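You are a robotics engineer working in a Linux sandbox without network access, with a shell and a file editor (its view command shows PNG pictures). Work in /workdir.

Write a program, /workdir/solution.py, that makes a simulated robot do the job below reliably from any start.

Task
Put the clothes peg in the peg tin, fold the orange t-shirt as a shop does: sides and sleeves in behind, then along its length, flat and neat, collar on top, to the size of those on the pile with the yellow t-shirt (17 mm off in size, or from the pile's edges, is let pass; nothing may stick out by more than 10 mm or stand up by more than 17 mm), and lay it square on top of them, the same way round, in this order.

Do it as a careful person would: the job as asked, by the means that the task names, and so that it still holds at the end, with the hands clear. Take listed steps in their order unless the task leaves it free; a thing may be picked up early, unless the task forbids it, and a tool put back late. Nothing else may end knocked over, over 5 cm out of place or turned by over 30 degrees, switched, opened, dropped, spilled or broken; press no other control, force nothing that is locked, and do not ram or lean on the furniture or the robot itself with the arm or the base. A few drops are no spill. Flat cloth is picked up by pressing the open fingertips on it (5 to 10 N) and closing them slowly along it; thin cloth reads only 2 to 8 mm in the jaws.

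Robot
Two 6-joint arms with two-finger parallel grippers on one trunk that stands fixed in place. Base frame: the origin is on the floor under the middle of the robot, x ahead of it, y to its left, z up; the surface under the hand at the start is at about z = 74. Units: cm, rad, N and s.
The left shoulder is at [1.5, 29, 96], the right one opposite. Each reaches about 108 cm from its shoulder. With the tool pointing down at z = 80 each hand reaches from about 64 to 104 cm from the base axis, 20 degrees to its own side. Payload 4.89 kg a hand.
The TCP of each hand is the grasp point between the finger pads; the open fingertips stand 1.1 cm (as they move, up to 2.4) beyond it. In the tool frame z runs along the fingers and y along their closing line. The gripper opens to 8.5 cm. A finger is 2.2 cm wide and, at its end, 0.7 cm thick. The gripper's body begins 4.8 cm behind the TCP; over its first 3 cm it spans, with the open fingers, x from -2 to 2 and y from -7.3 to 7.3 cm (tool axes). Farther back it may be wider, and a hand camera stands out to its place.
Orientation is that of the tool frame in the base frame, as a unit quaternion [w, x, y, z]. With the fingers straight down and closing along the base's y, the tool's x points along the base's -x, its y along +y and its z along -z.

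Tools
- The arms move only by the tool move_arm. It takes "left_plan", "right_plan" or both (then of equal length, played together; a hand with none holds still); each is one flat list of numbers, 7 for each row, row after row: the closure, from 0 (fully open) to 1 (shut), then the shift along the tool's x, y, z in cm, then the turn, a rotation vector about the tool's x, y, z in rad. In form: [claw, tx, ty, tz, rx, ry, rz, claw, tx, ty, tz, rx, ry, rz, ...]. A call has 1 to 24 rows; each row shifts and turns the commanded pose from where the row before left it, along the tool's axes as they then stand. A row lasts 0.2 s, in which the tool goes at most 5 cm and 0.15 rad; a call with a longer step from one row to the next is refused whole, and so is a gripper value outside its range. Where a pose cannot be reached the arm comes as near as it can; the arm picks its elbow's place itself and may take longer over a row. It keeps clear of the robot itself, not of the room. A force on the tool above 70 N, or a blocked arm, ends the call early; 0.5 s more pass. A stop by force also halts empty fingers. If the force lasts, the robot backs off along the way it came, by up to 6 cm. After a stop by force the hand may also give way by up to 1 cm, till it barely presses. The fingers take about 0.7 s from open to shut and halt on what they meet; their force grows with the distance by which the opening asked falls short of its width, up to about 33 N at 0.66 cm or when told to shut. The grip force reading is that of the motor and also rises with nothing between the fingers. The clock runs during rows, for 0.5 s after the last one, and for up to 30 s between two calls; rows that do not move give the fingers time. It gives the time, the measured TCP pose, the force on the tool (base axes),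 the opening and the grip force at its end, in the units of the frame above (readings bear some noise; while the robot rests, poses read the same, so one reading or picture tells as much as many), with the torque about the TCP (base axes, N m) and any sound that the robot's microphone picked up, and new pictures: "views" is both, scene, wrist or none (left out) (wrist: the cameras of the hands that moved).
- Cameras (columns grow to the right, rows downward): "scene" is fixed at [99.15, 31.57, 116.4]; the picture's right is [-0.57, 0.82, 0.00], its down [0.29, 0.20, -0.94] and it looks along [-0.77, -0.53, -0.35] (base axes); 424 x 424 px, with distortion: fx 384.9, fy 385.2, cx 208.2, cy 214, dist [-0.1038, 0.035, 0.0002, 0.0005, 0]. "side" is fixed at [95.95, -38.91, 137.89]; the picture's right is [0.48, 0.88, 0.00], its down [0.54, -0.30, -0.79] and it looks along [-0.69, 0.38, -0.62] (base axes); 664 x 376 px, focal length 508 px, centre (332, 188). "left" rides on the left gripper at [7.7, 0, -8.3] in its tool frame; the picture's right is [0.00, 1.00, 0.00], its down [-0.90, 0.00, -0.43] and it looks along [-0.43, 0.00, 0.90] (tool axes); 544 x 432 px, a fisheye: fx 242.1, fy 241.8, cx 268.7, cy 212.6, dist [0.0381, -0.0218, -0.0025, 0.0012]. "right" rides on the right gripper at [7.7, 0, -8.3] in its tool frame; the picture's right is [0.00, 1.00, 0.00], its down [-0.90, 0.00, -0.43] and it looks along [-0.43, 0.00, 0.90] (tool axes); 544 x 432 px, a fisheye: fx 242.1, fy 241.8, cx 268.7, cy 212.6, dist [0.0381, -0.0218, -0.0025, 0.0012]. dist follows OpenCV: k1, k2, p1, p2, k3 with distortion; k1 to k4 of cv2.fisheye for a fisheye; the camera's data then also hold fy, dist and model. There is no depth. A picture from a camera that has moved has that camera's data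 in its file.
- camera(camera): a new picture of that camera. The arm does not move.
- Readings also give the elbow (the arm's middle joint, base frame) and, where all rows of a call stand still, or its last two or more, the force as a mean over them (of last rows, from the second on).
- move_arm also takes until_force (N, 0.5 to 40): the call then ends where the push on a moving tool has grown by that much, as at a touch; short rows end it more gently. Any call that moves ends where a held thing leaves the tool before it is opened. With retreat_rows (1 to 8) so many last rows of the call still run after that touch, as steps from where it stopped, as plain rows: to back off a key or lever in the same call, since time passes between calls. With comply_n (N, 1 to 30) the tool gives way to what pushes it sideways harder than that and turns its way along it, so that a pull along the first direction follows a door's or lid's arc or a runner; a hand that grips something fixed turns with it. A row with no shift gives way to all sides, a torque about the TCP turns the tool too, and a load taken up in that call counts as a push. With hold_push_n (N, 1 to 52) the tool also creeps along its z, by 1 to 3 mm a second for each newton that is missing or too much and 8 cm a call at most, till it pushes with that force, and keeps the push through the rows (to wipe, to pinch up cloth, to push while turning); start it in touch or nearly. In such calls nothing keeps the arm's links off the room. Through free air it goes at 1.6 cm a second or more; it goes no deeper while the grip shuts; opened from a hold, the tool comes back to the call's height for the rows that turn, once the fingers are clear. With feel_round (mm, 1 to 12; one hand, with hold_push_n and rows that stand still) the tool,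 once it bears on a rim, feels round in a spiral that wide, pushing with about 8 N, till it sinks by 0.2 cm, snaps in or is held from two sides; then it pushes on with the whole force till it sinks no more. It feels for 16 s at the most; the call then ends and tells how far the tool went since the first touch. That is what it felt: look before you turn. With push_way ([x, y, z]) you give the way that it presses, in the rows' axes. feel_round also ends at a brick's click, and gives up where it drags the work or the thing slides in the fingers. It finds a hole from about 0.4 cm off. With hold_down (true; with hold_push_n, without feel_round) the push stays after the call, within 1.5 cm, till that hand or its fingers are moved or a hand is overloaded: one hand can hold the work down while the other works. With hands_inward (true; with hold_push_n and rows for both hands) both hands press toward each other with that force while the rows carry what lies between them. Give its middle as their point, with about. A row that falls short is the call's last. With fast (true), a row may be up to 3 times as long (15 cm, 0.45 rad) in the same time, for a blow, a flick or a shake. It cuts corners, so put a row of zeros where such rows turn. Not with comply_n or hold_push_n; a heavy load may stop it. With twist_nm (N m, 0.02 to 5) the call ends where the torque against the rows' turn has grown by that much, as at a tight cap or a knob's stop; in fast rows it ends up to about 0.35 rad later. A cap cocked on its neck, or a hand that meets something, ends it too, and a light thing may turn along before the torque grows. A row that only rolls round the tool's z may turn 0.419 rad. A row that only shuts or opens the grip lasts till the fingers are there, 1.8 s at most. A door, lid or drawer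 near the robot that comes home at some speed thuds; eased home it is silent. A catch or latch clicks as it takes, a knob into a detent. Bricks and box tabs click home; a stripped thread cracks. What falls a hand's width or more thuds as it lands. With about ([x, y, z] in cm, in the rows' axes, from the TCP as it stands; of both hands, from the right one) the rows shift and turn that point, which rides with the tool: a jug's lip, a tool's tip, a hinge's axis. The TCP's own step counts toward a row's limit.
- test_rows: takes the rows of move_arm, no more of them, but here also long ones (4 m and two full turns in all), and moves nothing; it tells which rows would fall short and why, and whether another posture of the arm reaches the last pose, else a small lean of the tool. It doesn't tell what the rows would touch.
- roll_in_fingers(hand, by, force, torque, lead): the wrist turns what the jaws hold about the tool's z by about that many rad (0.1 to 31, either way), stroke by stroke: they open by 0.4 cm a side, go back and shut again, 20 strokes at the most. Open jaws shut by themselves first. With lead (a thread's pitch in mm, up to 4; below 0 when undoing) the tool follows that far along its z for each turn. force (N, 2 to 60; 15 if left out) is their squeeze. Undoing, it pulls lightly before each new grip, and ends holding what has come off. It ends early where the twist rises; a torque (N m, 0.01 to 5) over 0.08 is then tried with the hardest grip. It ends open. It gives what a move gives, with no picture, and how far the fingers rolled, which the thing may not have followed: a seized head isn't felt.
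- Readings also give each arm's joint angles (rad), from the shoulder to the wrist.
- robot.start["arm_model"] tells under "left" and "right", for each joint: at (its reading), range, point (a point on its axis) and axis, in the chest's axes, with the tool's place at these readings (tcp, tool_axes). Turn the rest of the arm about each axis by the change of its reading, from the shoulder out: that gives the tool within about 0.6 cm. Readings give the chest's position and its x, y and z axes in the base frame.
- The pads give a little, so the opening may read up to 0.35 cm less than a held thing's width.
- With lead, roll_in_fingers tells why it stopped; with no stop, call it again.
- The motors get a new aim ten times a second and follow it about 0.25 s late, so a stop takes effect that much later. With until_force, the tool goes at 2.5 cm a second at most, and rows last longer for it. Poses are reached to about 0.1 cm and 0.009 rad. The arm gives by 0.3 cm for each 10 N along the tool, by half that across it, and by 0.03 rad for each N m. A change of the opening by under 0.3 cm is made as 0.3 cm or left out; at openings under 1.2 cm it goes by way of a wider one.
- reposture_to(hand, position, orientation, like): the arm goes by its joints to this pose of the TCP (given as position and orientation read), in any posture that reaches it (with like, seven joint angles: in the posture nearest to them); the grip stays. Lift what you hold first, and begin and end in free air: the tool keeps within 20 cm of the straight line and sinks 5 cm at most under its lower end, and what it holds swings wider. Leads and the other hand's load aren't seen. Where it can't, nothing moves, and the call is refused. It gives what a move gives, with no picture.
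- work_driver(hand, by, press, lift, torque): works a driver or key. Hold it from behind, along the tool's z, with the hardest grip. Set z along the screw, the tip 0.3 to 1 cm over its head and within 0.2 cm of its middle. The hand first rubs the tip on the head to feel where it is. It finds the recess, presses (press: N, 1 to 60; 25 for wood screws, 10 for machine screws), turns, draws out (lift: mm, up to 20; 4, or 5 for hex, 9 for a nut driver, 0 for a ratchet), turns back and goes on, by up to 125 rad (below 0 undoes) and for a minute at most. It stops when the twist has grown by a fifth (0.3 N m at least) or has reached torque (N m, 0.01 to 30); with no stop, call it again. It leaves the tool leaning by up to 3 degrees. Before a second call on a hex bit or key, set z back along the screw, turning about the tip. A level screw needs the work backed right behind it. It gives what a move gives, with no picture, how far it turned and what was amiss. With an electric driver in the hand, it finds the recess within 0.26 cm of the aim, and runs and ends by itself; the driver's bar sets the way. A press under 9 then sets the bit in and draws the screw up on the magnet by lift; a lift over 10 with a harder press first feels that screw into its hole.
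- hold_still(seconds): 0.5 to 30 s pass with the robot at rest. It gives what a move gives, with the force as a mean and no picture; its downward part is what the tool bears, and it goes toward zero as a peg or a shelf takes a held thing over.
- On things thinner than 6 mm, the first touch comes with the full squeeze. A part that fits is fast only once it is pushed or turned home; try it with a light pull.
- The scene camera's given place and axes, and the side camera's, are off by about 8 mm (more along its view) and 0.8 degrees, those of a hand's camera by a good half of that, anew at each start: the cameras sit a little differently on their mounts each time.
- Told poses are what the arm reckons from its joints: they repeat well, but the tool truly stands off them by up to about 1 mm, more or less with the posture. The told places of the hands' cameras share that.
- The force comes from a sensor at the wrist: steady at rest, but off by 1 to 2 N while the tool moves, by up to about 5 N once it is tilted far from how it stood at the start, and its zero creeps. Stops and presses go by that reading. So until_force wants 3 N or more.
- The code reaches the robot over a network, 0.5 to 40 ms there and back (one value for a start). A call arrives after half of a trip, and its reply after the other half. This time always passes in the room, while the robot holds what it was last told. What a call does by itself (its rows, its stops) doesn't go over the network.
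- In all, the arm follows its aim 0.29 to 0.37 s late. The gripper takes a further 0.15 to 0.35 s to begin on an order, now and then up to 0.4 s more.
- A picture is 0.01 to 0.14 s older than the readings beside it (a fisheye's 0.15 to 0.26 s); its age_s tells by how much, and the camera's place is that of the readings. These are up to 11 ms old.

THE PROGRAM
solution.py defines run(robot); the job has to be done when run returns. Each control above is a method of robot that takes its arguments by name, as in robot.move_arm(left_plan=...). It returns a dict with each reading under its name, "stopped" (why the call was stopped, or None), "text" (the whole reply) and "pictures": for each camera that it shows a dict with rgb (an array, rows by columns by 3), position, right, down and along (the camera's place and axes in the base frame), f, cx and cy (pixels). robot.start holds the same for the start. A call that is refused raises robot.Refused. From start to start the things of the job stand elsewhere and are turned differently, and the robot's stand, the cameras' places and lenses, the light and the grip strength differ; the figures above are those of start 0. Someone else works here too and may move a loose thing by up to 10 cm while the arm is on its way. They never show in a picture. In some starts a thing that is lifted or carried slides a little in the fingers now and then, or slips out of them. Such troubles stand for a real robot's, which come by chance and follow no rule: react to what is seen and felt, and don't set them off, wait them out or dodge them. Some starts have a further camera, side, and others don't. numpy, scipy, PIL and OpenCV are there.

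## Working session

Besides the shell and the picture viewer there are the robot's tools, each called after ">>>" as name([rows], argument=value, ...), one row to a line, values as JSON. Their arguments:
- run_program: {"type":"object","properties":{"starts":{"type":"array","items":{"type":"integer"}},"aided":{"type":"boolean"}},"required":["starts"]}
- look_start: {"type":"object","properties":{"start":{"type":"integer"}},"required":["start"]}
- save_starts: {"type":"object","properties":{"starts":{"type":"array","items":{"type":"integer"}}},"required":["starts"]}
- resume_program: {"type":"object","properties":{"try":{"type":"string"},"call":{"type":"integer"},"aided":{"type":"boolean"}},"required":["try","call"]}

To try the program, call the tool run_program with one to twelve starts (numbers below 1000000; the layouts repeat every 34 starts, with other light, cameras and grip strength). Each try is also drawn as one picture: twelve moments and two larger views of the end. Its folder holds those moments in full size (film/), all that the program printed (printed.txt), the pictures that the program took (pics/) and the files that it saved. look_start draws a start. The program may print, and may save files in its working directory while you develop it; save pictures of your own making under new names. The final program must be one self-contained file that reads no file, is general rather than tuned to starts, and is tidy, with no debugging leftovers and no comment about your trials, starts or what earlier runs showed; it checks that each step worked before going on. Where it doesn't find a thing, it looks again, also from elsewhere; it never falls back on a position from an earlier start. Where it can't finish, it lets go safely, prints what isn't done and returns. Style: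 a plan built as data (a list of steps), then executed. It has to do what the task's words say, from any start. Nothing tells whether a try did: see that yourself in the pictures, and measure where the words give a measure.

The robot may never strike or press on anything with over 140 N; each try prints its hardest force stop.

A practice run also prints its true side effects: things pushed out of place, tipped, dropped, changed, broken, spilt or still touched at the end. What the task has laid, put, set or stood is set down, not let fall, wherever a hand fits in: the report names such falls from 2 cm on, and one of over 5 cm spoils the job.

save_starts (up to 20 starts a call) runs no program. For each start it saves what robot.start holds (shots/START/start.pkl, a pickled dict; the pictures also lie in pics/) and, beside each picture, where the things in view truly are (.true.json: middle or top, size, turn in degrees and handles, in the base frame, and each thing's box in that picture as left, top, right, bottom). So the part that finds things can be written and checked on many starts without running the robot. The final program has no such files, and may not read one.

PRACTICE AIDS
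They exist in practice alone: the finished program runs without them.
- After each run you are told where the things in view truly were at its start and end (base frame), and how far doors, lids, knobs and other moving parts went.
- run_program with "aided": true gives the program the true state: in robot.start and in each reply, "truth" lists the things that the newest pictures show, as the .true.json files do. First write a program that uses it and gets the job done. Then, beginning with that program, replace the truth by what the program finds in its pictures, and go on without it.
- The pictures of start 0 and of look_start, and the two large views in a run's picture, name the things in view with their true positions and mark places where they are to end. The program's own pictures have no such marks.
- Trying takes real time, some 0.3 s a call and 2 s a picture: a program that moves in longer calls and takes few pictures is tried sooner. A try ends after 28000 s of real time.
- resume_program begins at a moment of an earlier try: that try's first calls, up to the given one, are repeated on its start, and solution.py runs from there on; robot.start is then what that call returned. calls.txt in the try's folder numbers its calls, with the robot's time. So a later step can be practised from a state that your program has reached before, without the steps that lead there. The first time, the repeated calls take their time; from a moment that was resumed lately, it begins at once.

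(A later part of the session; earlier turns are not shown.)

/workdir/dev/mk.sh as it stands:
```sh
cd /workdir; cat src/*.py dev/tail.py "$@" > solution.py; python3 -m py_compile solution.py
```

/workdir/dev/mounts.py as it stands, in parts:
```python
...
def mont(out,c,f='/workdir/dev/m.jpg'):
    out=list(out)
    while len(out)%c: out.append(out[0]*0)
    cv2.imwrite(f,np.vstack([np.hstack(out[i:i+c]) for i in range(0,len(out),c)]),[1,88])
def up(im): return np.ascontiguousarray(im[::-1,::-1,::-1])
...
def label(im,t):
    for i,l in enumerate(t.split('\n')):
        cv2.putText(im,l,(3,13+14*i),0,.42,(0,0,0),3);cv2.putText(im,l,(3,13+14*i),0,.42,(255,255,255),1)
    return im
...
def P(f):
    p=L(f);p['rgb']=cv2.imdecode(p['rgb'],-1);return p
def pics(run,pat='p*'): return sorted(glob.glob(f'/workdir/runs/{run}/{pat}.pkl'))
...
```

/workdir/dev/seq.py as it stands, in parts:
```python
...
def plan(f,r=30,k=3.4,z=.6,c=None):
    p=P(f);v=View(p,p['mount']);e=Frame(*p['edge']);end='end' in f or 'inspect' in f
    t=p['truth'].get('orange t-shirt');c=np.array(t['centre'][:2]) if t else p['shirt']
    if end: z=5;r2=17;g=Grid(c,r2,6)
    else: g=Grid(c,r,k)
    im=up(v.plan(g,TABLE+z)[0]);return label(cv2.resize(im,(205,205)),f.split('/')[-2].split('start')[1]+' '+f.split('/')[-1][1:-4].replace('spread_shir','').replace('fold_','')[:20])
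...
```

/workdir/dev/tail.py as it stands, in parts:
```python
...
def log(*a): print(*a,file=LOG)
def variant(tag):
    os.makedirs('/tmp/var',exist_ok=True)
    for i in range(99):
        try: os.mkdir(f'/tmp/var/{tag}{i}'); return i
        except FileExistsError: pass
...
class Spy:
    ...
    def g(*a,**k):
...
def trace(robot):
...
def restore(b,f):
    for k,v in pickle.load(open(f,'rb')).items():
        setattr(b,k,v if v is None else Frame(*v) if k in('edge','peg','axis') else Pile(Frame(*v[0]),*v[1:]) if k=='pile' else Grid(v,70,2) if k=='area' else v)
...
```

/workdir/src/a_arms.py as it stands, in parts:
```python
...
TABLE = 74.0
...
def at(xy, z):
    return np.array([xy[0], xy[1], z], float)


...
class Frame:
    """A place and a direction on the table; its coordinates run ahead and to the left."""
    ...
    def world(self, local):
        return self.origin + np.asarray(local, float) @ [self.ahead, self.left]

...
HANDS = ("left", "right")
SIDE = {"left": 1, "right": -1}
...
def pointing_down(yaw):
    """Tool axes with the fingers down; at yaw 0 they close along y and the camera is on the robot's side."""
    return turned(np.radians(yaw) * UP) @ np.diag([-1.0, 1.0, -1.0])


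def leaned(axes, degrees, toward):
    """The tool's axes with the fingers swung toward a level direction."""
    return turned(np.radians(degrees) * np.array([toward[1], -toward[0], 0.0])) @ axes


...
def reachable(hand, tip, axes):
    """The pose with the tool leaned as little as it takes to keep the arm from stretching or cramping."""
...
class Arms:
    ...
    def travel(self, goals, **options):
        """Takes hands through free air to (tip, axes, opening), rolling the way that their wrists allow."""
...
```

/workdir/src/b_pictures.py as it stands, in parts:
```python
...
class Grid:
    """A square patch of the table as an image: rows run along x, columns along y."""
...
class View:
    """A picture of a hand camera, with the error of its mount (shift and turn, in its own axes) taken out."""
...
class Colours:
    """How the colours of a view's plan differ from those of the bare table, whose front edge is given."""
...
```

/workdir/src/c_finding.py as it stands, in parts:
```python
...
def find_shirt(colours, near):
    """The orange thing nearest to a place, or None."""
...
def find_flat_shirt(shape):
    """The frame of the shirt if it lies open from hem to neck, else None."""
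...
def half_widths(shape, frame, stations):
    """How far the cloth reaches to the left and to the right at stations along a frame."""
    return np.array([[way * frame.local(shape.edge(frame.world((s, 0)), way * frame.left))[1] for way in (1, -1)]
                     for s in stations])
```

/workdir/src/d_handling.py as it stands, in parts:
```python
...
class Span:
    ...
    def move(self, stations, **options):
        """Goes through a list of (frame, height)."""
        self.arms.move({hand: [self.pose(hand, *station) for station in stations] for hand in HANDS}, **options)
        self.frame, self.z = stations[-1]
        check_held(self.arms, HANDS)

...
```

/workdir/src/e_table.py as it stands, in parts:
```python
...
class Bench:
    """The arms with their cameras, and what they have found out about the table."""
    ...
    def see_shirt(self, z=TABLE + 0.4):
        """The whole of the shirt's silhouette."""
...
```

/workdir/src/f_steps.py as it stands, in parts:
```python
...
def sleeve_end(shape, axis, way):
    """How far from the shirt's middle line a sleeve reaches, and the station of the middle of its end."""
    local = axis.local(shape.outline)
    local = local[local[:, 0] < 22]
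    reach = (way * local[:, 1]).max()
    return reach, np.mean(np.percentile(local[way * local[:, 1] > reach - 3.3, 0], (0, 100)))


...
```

View /workdir/dev/m.jpg

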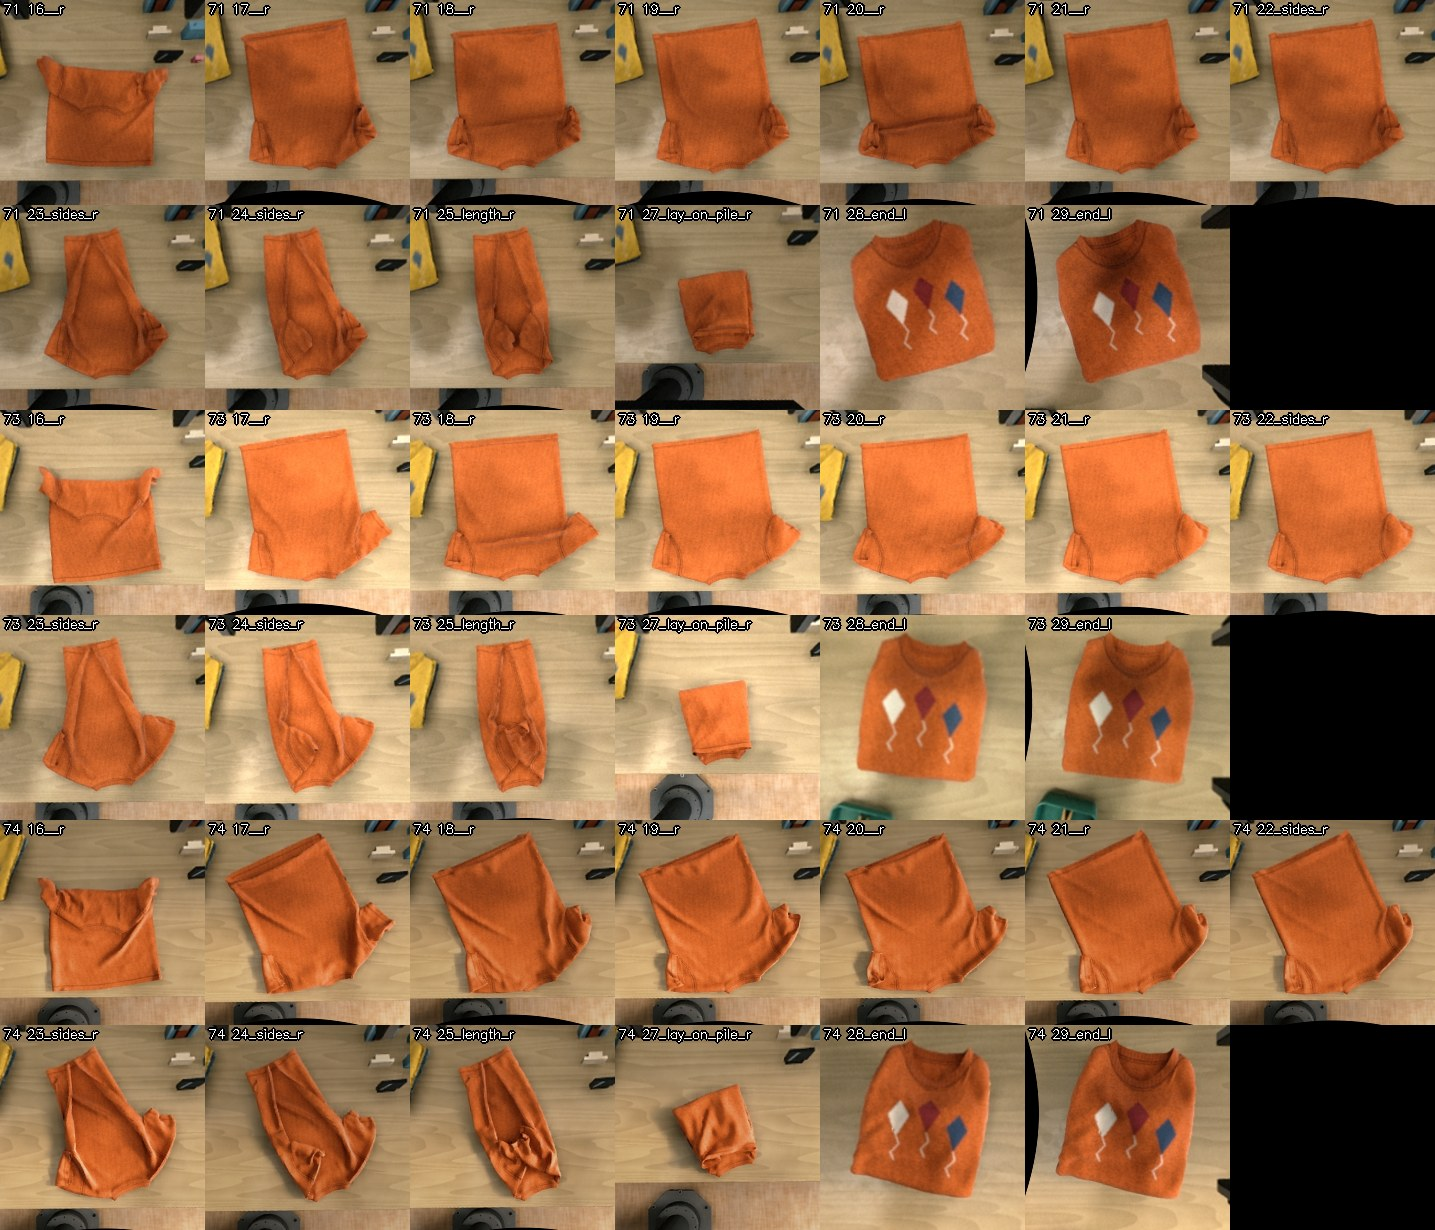

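```bash
cd /workdir; cat > /tmp/t.py <<'EOF'
exec(open('/workdir/dev/mounts.py').read())
out=[]
for run in ['017_start35','018_start850','018_start69','018_start71','018_start73']:
    fs=[f for f in pics(run) if 'spread' in f]
    for i,f in enumerate(fs[1:4]):
        if run.startswith('017') and i==2: f=fs[6]
        p=P(f);v=View(p,p['mount']);t=p['truth']['orange t-shirt'];oc=np.array(t['own_corners'])
        for k in ((3,) if i==0 else (3,2)):
            c=oc[k,:2]+(0,-3 if k==3 else 3);g=Grid(c,12,9);im=v.plan(g,TABLE+1)[0].copy()
            cv2.circle(im,tuple(np.int32((oc[k,:2]-g.origin)*9)[::-1].tolist()),3,(0,0,255),-1)
            out.append(label(up(im),run[9:]+' '+f.split('/')[-1][:3]))
mont(out,5)
EOF
python3 /tmp/t.py; grep -n "left" dev/e8.py | head -30
```

```text
3:    A.move({'left':[(at(p,90),R,4.),(at(p,79),),(at(p,74.3),)],'right':[(at((58,-40),100),pointing_down(-30),4.3),(None,),(None,)]})
4:    A.move({'left':[(None,None,0.)]});S.show('peg',A)
5:    A.move({'left':[(at(p,82),),(at(q,82),pointing_down(0)),(at(q,76),),(at(q,74.85),)]},rest=1)
6:    A.move({'left':[(None,None,3.5)]});A.move({'left':[(at(q,84),),(at(q,100),pointing_down(-45))]})
13:    A.move({'right':[W('right',(x,-14),117,R),W('right',(x,-57),77.5,R)],'left':[W('left',(54,8),100,pointing_down(-45)),W('left',(x+3,-8),104,leaned(R,-10,[0,-1]),8.5)]},rest=1)
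14:    S.tag='line';A.picture('left');S.show('line',A)
16:    pinch(A,S,{'left':(oc[3]+[0,-1]-d*2.1,d,R)},4.2)
18:    A.move(chain({'left':W('left',oc[3],96,R),'right':W('right',(x,-48),96,R)},pair(A,(x0+4,-32),Y,19.5,112,Rs),pair(A,(x0,-32),Y,19.5,112,Rs)))
25:    v=unit(a-b);u=-across(v);c={'left':a,'right':b};sp={};Rs={}
29:    half=np.linalg.norm((A.tip('left')-A.tip('right'))[:2])/2;m=(A.tip('left')+A.tip('right'))[:2]/2;Y=(0,1)
72:    half=np.linalg.norm((A.tip('left')-A.tip('right'))[:2])/2+.15
```

View /workdir/dev/m.jpg

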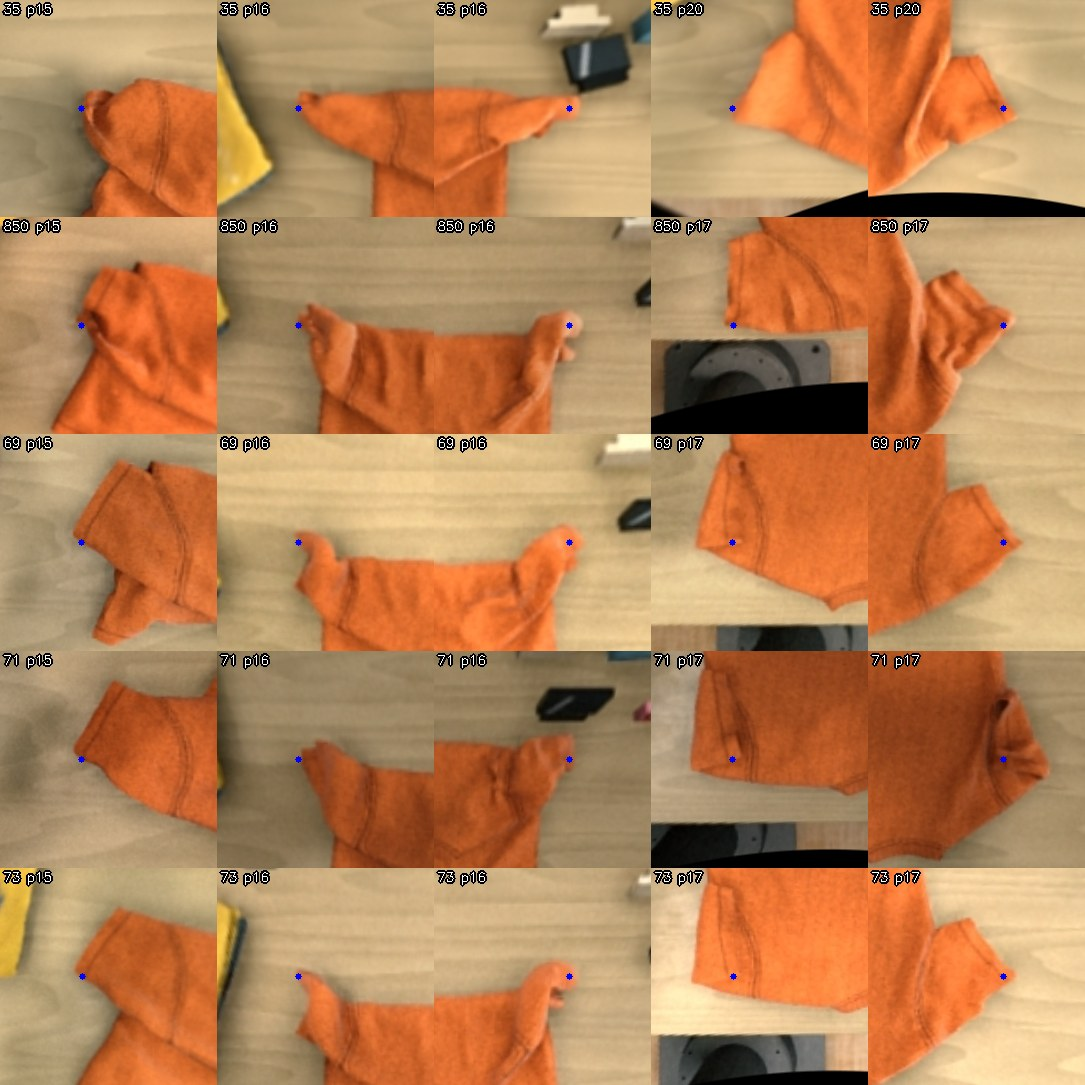

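```bash
cd /workdir; for s in 017_start35 018_start850 018_start69 018_start70 018_start71 018_start73 018_start74; do echo $s $(head -1 runs/$s/log.txt | cut -c1-30) $(grep -A9 ' lay_by_hem' runs/$s/log.txt | grep 'room_for\|pinch\|half' | head -3 | sed 's/.*pinch//;s/,out[^)]*//g') $(grep -o "'top_z': [0-9.]*" runs/$s/log.txt); done; sed -n 20,80p dev/e8.py; tail -1 runs/018_start73/log.txt >/dev/null; tail -2 runs/018_start73/log.txt | head -1
```

```text
017_start35 variant 0 {'HEM_EASE': 0.5, 'C room_for -> F([31.9, -17.3],0.0) {r:B([37.5, -40.4]) l:B([37.1, -11.3])} 3.20 half 15.94
018_start850 variant 3 {'HEM_EASE': 0.5, 'C room_for -> F([43.6, -42.1],24.0) {r:B([43.5, -47.6]) l:B([42.9, -17.7])} 3.20 half 16.15 'top_z': 81.4
018_start69 variant 0 {'HEM_EASE': 0.5, 'C room_for -> F([32.0, -18.7],0.0) {r:B([34.1, -41.3]) l:B([30.6, -11.9])} 3.20 half 15.3 'top_z': 80.9
018_start70 variant 1 {'HEM_EASE': 0.8, 'C room_for -> F([44.7, -47.0],32.0) {r:B([44.1, -46.9]) l:B([42.0, -17.4])} 3.20 half 16.0
018_start71 variant 2 {'HEM_EASE': 1.1, 'C room_for -> F([33.2, -33.3],8.0) {r:B([34.5, -51.2]) l:B([35.1, -22.3])} 3.20 half 15.44 'top_z': 81.7
018_start73 variant 4 {'HEM_EASE': 0.8, 'C room_for -> F([38.0, -27.7],8.0) {r:B([39.4, -43.0]) l:B([35.5, -13.8])} 3.20 half 16.3 'top_z': 81.9
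018_start74 variant 5 {'HEM_EASE': 1.1, 'C room_for -> F([43.9, -33.7],24.0) {r:B([45.1, -38.3]) l:B([41.7, -9.2])} 3.20 half 15.86 'top_z': 82.0
    first=[pair(A,(x0,-32),Y,half,104,Rs),pair(A,(46,-32),Y,half,100,Rs)] if x0<35 else [pair(A,(x0+8,-32),Y,half,106,Rs)]
    A.move(chain(*first,pair(A,(71.5,-32),Y,half,75.5,Rs)))
    let_go(A,{h:np.zeros(3) for h in HANDS},4.2);look(A,S,'cufflay')
def hemlay(A,S,V):
    oc,n=T(S);a,b=(oc[0],oc[1]) if oc[0][1]>oc[1][1] else (oc[1],oc[0])
    v=unit(a-b);u=-across(v);c={'left':a,'right':b};sp={};Rs={}
    for h in HANDS:
        Rs[h]=pointing_down(bearing(u)-90*SIDE[h]);sp[h]=(c[h]+u*2.2-SIDE[h]*v*1.4,-u,Rs[h])
    pinch(A,S,sp,3.2)
    half=np.linalg.norm((A.tip('left')-A.tip('right'))[:2])/2;m=(A.tip('left')+A.tip('right'))[:2]/2;Y=(0,1)
    R2={h:pointing_down(-90*SIDE[h]) for h in HANDS}
    A.move(chain(pair(A,m+u*4,v,half,82,Rs),pair(A,(52,-32),Y,half,105,R2),pair(A,(42,-32),Y,half,119.5,R2),pair(A,(37,-32),Y,half,119.5,R2)))
    half=tauten(A,S,6)-.15
    A.move(chain(pair(A,(44,-32),Y,half,113,R2),pair(A,(75,-32),Y,half,80,R2),pair(A,(80.5,-32),Y,half,74.7,R2)),rest=1);S.show('down',A)
    let_go(A,{h:np.array([3.,0,0]) for h in HANDS});look(A,S,'hemlay')
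def flaps(A,S,V):
    h='right'
    def fold(p,side,out,along,w=2.8):
        a=n+u*-42.6+side*v*V['hh'];e=unit(n+u*-14+side*v*9.0-a)
        foot=a+e*((p-a)@e);d=np.linalg.norm(p-foot);q=2*foot-p+side*v*.3+u*along
        R=pinch_axes(h,p,out,A.axes(h));pinch(A,S,{h:(p,out,R)},w)
        R0=upright(R);R1=pointing_down(2*bearing(e)-bearing(R0[:2,1])+90)
        pts=[W(h,(p+q)/2+(p-q)/2*np.cos(a),74.6+.7*d*np.sin(a),R0 if k<2 else R1) for k,a in enumerate(np.radians([35,65,95,125,155]))]
        pts.append(W(h,q,75.0,R1))
        A.move({h:pts},step=3,rest=1);let_go(A,{h:at(-side*v*2.5,0)})
    for side in(1,-1):
        oc,n=T(S);hem=(oc[0]+oc[1])/2
        if side==1: u=unit(n-hem);v=across(u)
        corner=max(oc[:2],key=lambda c:(c-n)@v*side)
        fold(corner+u*1.6-side*v*2.0,side,side*v,-.2)
        oc,_=T(S);cuff=max(oc[2:],key=lambda c:(c-n)@v*side)
        cd=unit(-u*7.8-side*v*3);co=unit(side*v*7.8-u*3)
        fold(cuff+cd*3.2-co*2.0,side,co,.6)
    look(A,S,'flap')
    return n,u,v
def hemfold(A,S,V,n,u,v):
    oc,n=T(S);s=np.mean([(c-n)@u for c in oc[:2]]);vl=v*np.sign(v[1]);b=V['b2'];half=V['hh']-2.2;sp={}
    lean=12 if half>6 else 20
    for h in HANDS:
        p=n+u*(s+b)+SIDE[h]*vl*half;sp[h]=(p,-u,pinch_axes(h,p,u,None,-SIDE[h]*vl*np.sin(np.radians(lean-1))))
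    pinch(A,S,sp,b+1.2,thick=.3)
    m=np.mean([A.tip(h)[:2] for h in HANDS],0);off={h:A.tip(h)[:2]-m+SIDE[h]*vl*.2 for h in HANDS}
    q=n+u*(V['ht']-b);d=np.linalg.norm(q-m)/2;Rs={h:leaned(upright(sp[h][2]),lean,-SIDE[h]*vl) for h in HANDS}
    P=lambda c,z:{h:W(h,c+off[h],z,Rs[h]) for h in HANDS}
    A.move(chain(*[P((m+q)/2+(m-q)/2*np.cos(a),75.5+.6*d*np.sin(a)) for a in np.radians([30,60,90,120,150])],P(q,75.8)),step=3.5,rest=1);S.show('hemfold',A)
    let_go(A,{h:at(u*2.5,0) for h in HANDS});look(A,S,'stack',(56,-32),100)
    return n+u*((s+V['ht'])/2+.9)
def transfer(A,S,V,f,u,v):
    t=S.truth['folded yellow t-shirt'];g=heading(t['yaw']+90);c=np.array(t['centre'][:2])-g*.3;vl=v*np.sign(v[1]);b=V['b3'];sp={}
    for h in HANDS:
        p=f+u*b+SIDE[h]*vl*6.5;sp[h]=(p,-u,pinch_axes(h,p,u,None,-SIDE[h]*vl*.17))
    pinch(A,S,sp,b+1.5,thick=.4)
    half=np.linalg.norm((A.tip('left')-A.tip('right'))[:2])/2+.15
    def P(m,d,z):
        return {h:W(h,m+SIDE[h]*across(d)*half,z,leaned(turned(UP*np.radians(wrap(bearing(d)-bearing(-u))))@upright(sp[h][2]),12,-SIDE[h]*across(d))) for h in HANDS}
    down=[P(c+g*9,g,97),P(c-g*(8-b),g,82),P(c-g*(11.2-b),g,79.3)]
    if V['drag']:
        A.move(chain(P(f-u*3+vl*2,-u,81),P(f-u*8+vl*14,unit(g-u),90),P(c+g*2-across(g)*6,g,96)),step=4.5);S.show('drag',A)
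        A.move(chain(P(c+g*12,g,100),*down),step=4,rest=1)
    else:
        A.move(chain(P(f+u*5,-u,81),P(f+u*14,-u,92),P(f+u*17,-u,96)),step=3);S.show('up',A)
{'name': 'orange t-shirt', 'centre': [64.2, 8.2, 79.6], 'corners': [[53.7, 0.5, 79.5], [75.4, -1.4, 78.8], [77.3, 15.0, 78.5], [55.9, 18.8, 80.3]], 'top_z': 81.9, 'own_corners': [[70.8, 10.3, 78.9], [70.5, 3.6, 78.6], [64.7, 10.0, 78.9], [67.6, 5.7, 81.4]], 'lies_open': 0.3, 'neck': [76.7, 6.2, 78.3]}
```

```bash
cd /workdir; python3 -c "import mujoco" ; pip list 2>/dev/null | head -40; ls runs/018_start73 runs/018_start73/film | grep -v pkl; head -5 runs/018_start73/calls.txt | cut -c1-200
```

```text
runs/018_start73:
calls.txt
film
film.png
log.txt
pics
printed.txt
solution.py
state014.st
state032.st
state146.st
state185.st
state194.st
state208.st

runs/018_start73/film:
00_0s.png
01_20s.png
02_57s.png
03_74s.png
04_98s.png
05_122s.png
06_151s.png
07_180s.png
08_223s.png
09_263s.png
10_326s.png
11_382s.png
1 0.1 s camera
2 0.2 s camera
3 2.0 s move_arm
4 2.0 s camera
5 5.7 s move_arm
```

```bash
cd /workdir; for s in 73 71 850; do echo == $s; grep '^ \{0,4\}\[' runs/018_start$s/log.txt | grep -v 'pinch\|let_go' | cut -c1-100 | sed -n '4,12p'; done; sed -n '76,82p' runs/018_start73/calls.txt; grep -m1 -A3 'find_flat_shirt -> F' runs/018_start73/log.txt
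```

```text
== 73
[32] 62.8s spread_shirt
  [34] 64.5s stretch_out S([59.4, -21.1],305)
    [49] 96.0s tauten 21.80
  [61] 113.7s lay_by_hem S([49.9, -26.9],961) F([34.9, -28.8],-172.2)
    [67] 128.4s tauten 17.00
  [78] 146.4s smooth_sleeves S([56.9, -26.2],1417) F([36.3, -29.0],9.4)
    [86] 159.8s tauten 20.80 0.90
  [99] 176.0s lay_by_hem S([57.1, -24.3],1406) F([78.0, -22.0],4.9)
    [105] 190.3s tauten 17.00
== 71
[32] 65.6s spread_shirt
  [34] 67.4s stretch_out S([53.4, -20.7],302)
    [50] 100.3s tauten 21.80
  [62] 118.9s lay_by_hem S([47.2, -36.9],959) F([32.2, -36.7],179.2)
    [67] 132.3s tauten 17.00
  [77] 149.2s smooth_sleeves S([52.6, -31.7],1349) F([31.8, -35.3],9.6)
    [83] 159.6s tauten 20.80 0.90
  [93] 172.5s lay_by_hem S([52.1, -32.2],1350) F([72.6, -30.4],5.3)
    [98] 185.7s tauten 17.00
== 850
[32] 65.5s spread_shirt
  [34] 67.2s stretch_out S([54.0, -20.6],311)
    [48] 98.3s tauten 21.80
  [60] 118.7s lay_by_hem S([55.7, -32.8],978) F([40.6, -32.7],-178.9)
    [65] 131.9s tauten 17.00
[75] 148.7s fold_sides
  [78] 151.9s fold_over right B([73.0, -13.4],out115,yaw25,lean0) F([50.9, -29.6],23.0)
  [86] 166.2s fold_over right B([84.7, -39.0],out-65,yaw25,lean0) F([58.0, -45.1],26.2)
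  [96] 183.7s fold_over right B([45.7, -17.8],out127,yaw37,lean0) F([38.6, -35.6],28.9)
76 143.1 s move_arm
77 146.4 s move_arm
78 146.4 s camera
79 150.4 s move_arm
80 151.4 s move_arm
81 154.2 s move_arm
82 155.2 s move_arm
   find_flat_shirt -> F([36.3, -29.0],9.4)
   sleeve_end -> (19.67 9.98)
   sleeve_end -> (24.35 11.54)
  [78] 146.4s smooth_sleeves S([56.9, -26.2],1417) F([36.3, -29.0],9.4)
```

```bash
cd /workdir; cat > dev/prof.py <<'EOF'
exec(open('/workdir/dev/mounts.py').read())
def shape_of(f,z=.8):
    p=P(f);v=View(p,p['mount']);e=Frame(*p['edge']);c=np.array(p['shirt']);g=Grid(c,34,6);return find_shirt(Colours(v,e,g,TABLE+z),c),p,v,g
if __name__=='__main__':
  out=[]
  for run in sys.argv[1:]:
    for f in [f for f in pics(run) if 'fold_' in f][-2:]:
        S,p,v,g=shape_of(f);ax=Frame(*p['axis']);st=[2,5,8,12,16,20,24,28,32,36,40]
        H=half_widths(S,ax,st);print(run[9:],f[-20:],'L',H[:,0].round(1),'R',H[:,1].round(1))
        if 'length' in f: print('   W',H.sum(1).round(1))
        G=Grid((20,0),26,9);G.places=ax.world(G.places);out.append(label(up(v.plan(G,TABLE+.8)[0])[:,90:-90].copy(),run[9:]))
  mont(out,4)
EOF
python3 dev/prof.py 018_start69 018_start71 018_start73 018_start74
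```

```text
69 p22_fold_sides_r.pkl L [ 9.   9.2  9.5 10.  10.1 10.3 10.9 10.7 10.5  9.9  9.6] R [10.4 14.5 17.4 20.  19.4 11.6  9.8  9.2  8.6  8.2  7.6]
69 23_fold_length_r.pkl L [10.8 11.  11.2 11.3 11.5 11.6 11.7 11.5 10.9 10.   9.4] R [6.8 7.4 8.2 8.8 9.3 9.7 9.8 9.2 8.8 8.5 8. ]
   W [17.6 18.4 19.4 20.1 20.8 21.3 21.5 20.7 19.7 18.5 17.4]
71 p24_fold_sides_r.pkl L [ 8.3  8.6  8.8  9.1  9.7  9.9 10.   9.8  9.4  9.1  8.6] R [ 9.1 13.3 16.5 16.8 14.2 11.1  9.9  9.5  9.   8.8  8.2]
71 25_fold_length_r.pkl L [ 8.8  9.   9.6  9.5  9.8 10.1 10.   9.7  9.   8.7  8.1] R [ 9.   9.1  9.1 10.  10.3 10.6 10.5  9.8  9.4  9.2  8.5]
   W [17.8 18.1 18.7 19.5 20.1 20.7 20.5 19.5 18.4 17.9 16.6]
73 p24_fold_sides_r.pkl L [6.6 7.4 8.2 8.8 9.2 9.5 9.5 9.2 9.  8.5 8.2] R [10.2 14.3 17.2 20.  19.9 11.1  9.8  9.5  9.2  8.8  8.5]
73 25_fold_length_r.pkl L [ 9.1  9.9 10.4 11.1 11.3 11.1 10.9 10.4  9.9  9.2  8.5] R [5.  6.  6.9 7.6 8.1 8.4 8.6 8.4 8.3 8.2 7.9]
   W [14.1 15.9 17.3 18.7 19.4 19.5 19.5 18.8 18.2 17.4 16.4]
74 p24_fold_sides_r.pkl L [ 7.4  7.9  8.6  9.2  9.7  9.9 10.   9.5  9.1  8.4  8.4] R [10.  14.3 17.4 19.9 18.4 11.3  9.9  9.5  9.1  8.6  8.2]
74 25_fold_length_r.pkl L [ 9.3  9.8 10.5 11.1 11.3 11.4 11.2 10.5  9.7  8.6  8.5] R [5.5 6.7 7.2 8.1 8.3 8.9 9.  9.1 9.  8.5 8.2]
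   W [14.8 16.5 17.7 19.2 19.6 20.3 20.2 19.6 18.7 17.1 16.7]
```

View /workdir/dev/m.jpg

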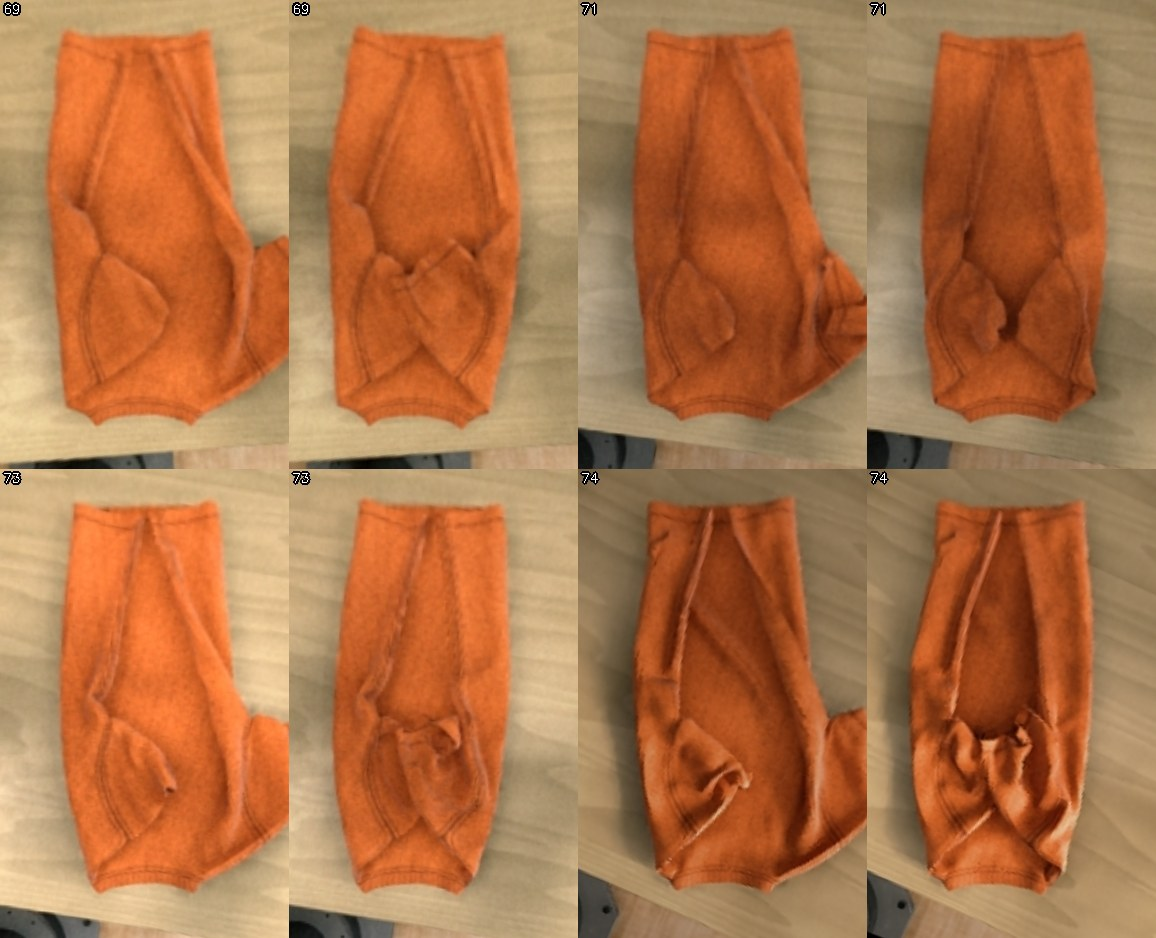

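```bash
cd /workdir; cat >> dev/tail.py <<'EOF'
def resumed(robot,run,state,shirt=None,axis=None):
    b=Bench(trace(robot));restore(b,f'/workdir/runs/{run}/state{state:03d}.st')
    if shirt is not None: b.shirt=np.array(shirt,float)
    if axis is not None: b.axis=Frame(*axis)
    log(time.time());return b
def guarded(f):
    def run(robot):
        try: f(robot)
        except Exception as e: log(traceback.format_exc());print('FAILED',repr(e))
        log(time.time())
    return run
EOF
cat > dev/x2.py <<'EOF'
def brush(b,axis,z):
    arms=b.arms
    P=lambda h,s,a,z:reachable(h,at(axis.world((s,SIDE[h]*a)),TABLE+z),leaned(pointing_down(axis.angle-90*SIDE[h]),10,-SIDE[h]*axis.left))
    arms.travel({h:(*P(h,9.5,11,6),1.5) for h in HANDS})
    arms.move({h:[P(h,9.5,11,z)] for h in HANDS},rest=1)
    arms.move({h:[P(h,13,26,z)] for h in HANDS},step=1.5)
    arms.move({h:[P(h,13,26,8)] for h in HANDS})
@guarded
def run(robot):
    k=variant('x2_');log('variant',k)
    b=resumed(robot,'018_start73',32,(57,-26));axis=Frame((36.3,-29),9.4)
    brush(b,axis,(.85,.55)[k%2]);s=b.see_shirt();a=find_flat_shirt(s);[sleeve_end(s,a or axis,w) for w in(1,-1)]
EOF
sh dev/mk.sh dev/x2.py
```

```text
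(no output)
```

>>> resume_program(try="018_start73", call=77, aided=true)

```text
start 73: the program ran to its end; ended at 159 s after 6 calls; force stops 0; side effects: none; picture: runs/019_start73/film.png
truly, at the start (base frame, cm): clothes peg middle [40.6, 0.7, 74.8], turned 12.0 degrees; peg tin top [43.0, 19.9, 74.4], turned -14.0 degrees; orange t-shirt middle [59.1, -20.9, 77.2], its own corners (two of the hem, then the upper outer ends) [[51.2, -21.1, 74.1], [58.5, -20.5, 74.1], [63.9, -30.8, 74.1], [53.8, -13.1, 74.1]], the middle of its top edge [67.5, -23.3, 74.5], 20% lying open; folded yellow t-shirt middle [66.1, 7.7, 77.1], turned -100.0 degrees; peg tin middle [43.0, 19.9, 76.0], turned -14.0 degrees; folded blue t-shirt middle [67.1, 7.4, 75.0], turned -102.0 degrees; miniature television middle [68.5, -56.0, 76.7], turned -86.0 degrees; miniature window shade middle [76.3, -54.0, 75.4], turned -88.0 degrees; miniature fireplace middle [84.2, -54.0, 81.5], turned -84.0 degrees; mug middle [65.0, 43.0, 80.7], turned -70.0 degrees; miniature canvas middle [68.5, -65.5, 75.3], turned -90.0 degrees; kettle switch middle [79.3, 42.3, 79.8], turned to 0.0 degrees (shut 0.0, open 14.0); miniature cabinet middle [76.5, -68.0, 76.8], turned -86.0 degrees
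truly, at the end (base frame, cm): clothes peg middle [43.0, 19.8, 75.2], turned -14.0 degrees; peg tin top [43.0, 19.9, 74.4], turned -14.0 degrees; orange t-shirt middle [56.4, -36.7, 74.4], its own corners (two of the hem, then the upper outer ends) [[68.7, -12.1, 75.5], [82.8, -39.7, 74.7], [58.4, -60.6, 74.4], [37.0, -20.2, 75.6]], the middle of its top edge [39.0, -46.1, 74.2], 94% lying open; peg tin middle [43.0, 19.9, 76.0], turned -14.0 degrees; folded yellow t-shirt middle [66.1, 7.7, 77.1], turned -100.0 degrees; folded blue t-shirt middle [67.1, 7.4, 75.0], turned -102.0 degrees; mug middle [65.0, 43.0, 80.7], turned -70.0 degrees
truly, parts that move: kettle switch turns from 0 (shut) to 14 (open) degrees: 0 at the start, 0 to 0 on the way, 0 at the end
```

>>> resume_program(try="018_start73", call=77, aided=true)

```text
start 73: the program ran to its end; ended at 154 s after 3 calls; force stops 1, the hardest at 87 N; side effects: child tee is still touched; picture: runs/020_start73/film.png
truly, at the start (base frame, cm): clothes peg middle [40.6, 0.7, 74.8], turned 12.0 degrees; peg tin top [43.0, 19.9, 74.4], turned -14.0 degrees; orange t-shirt middle [59.1, -20.9, 77.2], its own corners (two of the hem, then the upper outer ends) [[51.2, -21.1, 74.1], [58.5, -20.5, 74.1], [63.9, -30.8, 74.1], [53.8, -13.1, 74.1]], the middle of its top edge [67.5, -23.3, 74.5], 20% lying open; folded yellow t-shirt middle [66.1, 7.7, 77.1], turned -100.0 degrees; peg tin middle [43.0, 19.9, 76.0], turned -14.0 degrees; folded blue t-shirt middle [67.1, 7.4, 75.0], turned -102.0 degrees; miniature television middle [68.5, -56.0, 76.7], turned -86.0 degrees; miniature window shade middle [76.3, -54.0, 75.4], turned -88.0 degrees; miniature fireplace middle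 [84.2, -54.0, 81.5], turned -84.0 degrees; mug middle [65.0, 43.0, 80.7], turned -70.0 degrees; miniature canvas middle [68.5, -65.5, 75.3], turned -90.0 degrees; kettle switch middle [79.3, 42.3, 79.8], turned to 0.0 degrees (shut 0.0, open 14.0); miniature cabinet middle [76.5, -68.0, 76.8], turned -86.0 degrees
truly, at the end (base frame, cm): clothes peg middle [43.0, 19.8, 75.2], turned -14.0 degrees; orange t-shirt middle [55.5, -27.1, 74.8], its own corners (two of the hem, then the upper outer ends) [[72.3, -11.9, 76.0], [78.3, -38.0, 75.0], [51.7, -51.1, 74.4], [42.7, -4.6, 75.6]], the middle of its top edge [46.9, -27.9, 77.3], 76% lying open; folded yellow t-shirt middle [66.1, 7.7, 77.1], turned -100.0 degrees; folded blue t-shirt middle [67.1, 7.4, 75.0], turned -102.0 degrees; peg tin middle [43.0, 19.9, 76.0], turned -14.0 degrees
truly, parts that move: kettle switch turns from 0 (shut) to 14 (open) degrees: 0 at the start, 0 to 0 on the way, 0 at the end
FAILED Trouble('a move ended early: stopped in row 11 (right hand): the force on the tool passed its limit at 87 N (the readings are from after the stop); the commanded pose is now the measured one')
```

```bash
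cd /workdir; for r in $(ls -d runs/* | tail -2); do echo $r; cut -c1-150 $r/log.txt; done
```

```text
runs/019_start73
variant 0
1798412842.535458
 pic p01__r
 see_shirt -> S([57.0, -36.0],1413)
 find_flat_shirt -> None
 sleeve_end -> (9.72 11.43)
 sleeve_end -> (36.46 15.67)
1798412876.9651265
runs/020_start73
variant 1
1798412911.441389
TXT 3 stopped in row 11 (right hand): the force on the tool passed its limit at 87 N (the readings are from after the stop); the commanded pose is now
Traceback (most recent call last):
  File "solution.py", line 1217, in run
    try: f(robot)
         ~^^^^^^^
  File "solution.py", line 1232, in run
    brush(b,axis,(.85,.55)[k%2]);s=b.see_shirt();a=find_flat_shirt(s);[sleeve_end(s,a or axis,w) for w in(1,-1)]
    ~~~~~^^^^^^^^^^^^^^^^^^^^^^^
  File "solution.py", line 1226, in brush
    arms.move({h:[P(h,13,26,z)] for h in HANDS},step=1.5)
    ~~~~~~~~~^^^^^^^^^^^^^^^^^^^^^^^^^^^^^^^^^^^^^^^^^^^^
  File "solution.py", line 182, in move
    self.play({hand: chain + chain[-1:] * rest for hand, chain in states.items()}, **options)
    ~~~~~~~~~^^^^^^^^^^^^^^^^^^^^^^^^^^^^^^^^^^^^^^^^^^^^^^^^^^^^^^^^^^^^^^^^^^^^^^^^^^^^^^^^
  File "solution.py", line 199, in play
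    raise Trouble(f"a move ended early: {self.reading['stopped'] or 'out of reach'}")
<run_path>.Trouble: a move ended early: stopped in row 11 (right hand): the force on the tool passed its limit at 87 N (the readings are from after th

1798412935.7583706
```

```bash
cd /workdir; ls runs/019_start73/film runs/020_start73/film; python3 - <<'EOF'
exec(open('/workdir/dev/mounts.py').read())
out=[]
for r in('019','020'):
    fs=sorted(glob.glob(f'/workdir/runs/{r}_start73/film/*.png'))
    for f in fs[-6:]: out.append(label(cv2.resize(cv2.imread(f)[120:360,0:240],(240,240)),f[-12:]))
mont(out,6)
EOF
```

```text
runs/019_start73/film:
00_0s.png
01_14s.png
02_38s.png
03_51s.png
04_63s.png
05_74s.png
06_87s.png
07_98s.png
08_114s.png
09_128s.png
10_143s.png
11_159s.png

runs/020_start73/film:
00_143s.png
01_143s.png
02_143s.png
03_151s.png
04_151s.png
05_151s.png
06_151s.png
07_151s.png
08_151s.png
09_154s.png
10_154s.png
11_154s.png
```

View /workdir/dev/m.jpg

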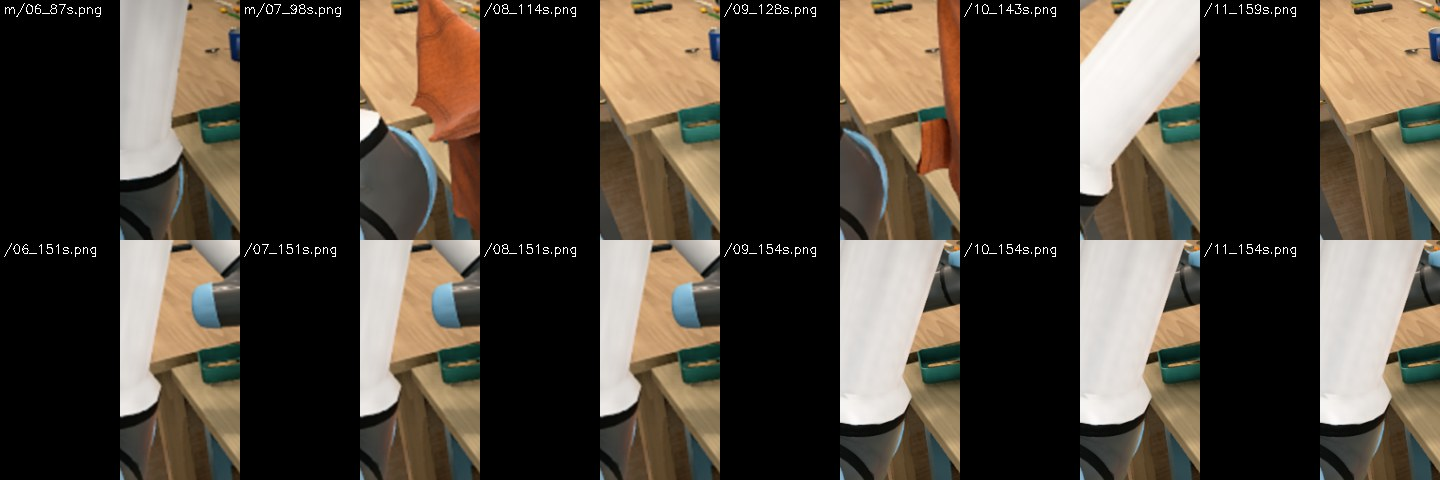

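```bash
cd /workdir; python3 - <<'EOF'
exec(open('/workdir/dev/mounts.py').read())
a=[cv2.imread(f'/workdir/runs/{f}.png')[:,120:-120] for f in('020_start73/film/03_151s','020_start73/film/11_154s','019_start73/film/09_128s')]
b=cv2.imread('/workdir/runs/020_start73/film.png')[600:];print(a[0].shape,b.shape)
a=np.hstack(a);cv2.imwrite('dev/m.jpg',np.vstack([a,cv2.resize(b,(a.shape[1],int(400*a.shape[1]/1280)))]))
EOF
```

```text
(400, 400, 3) (400, 1280, 3)
```

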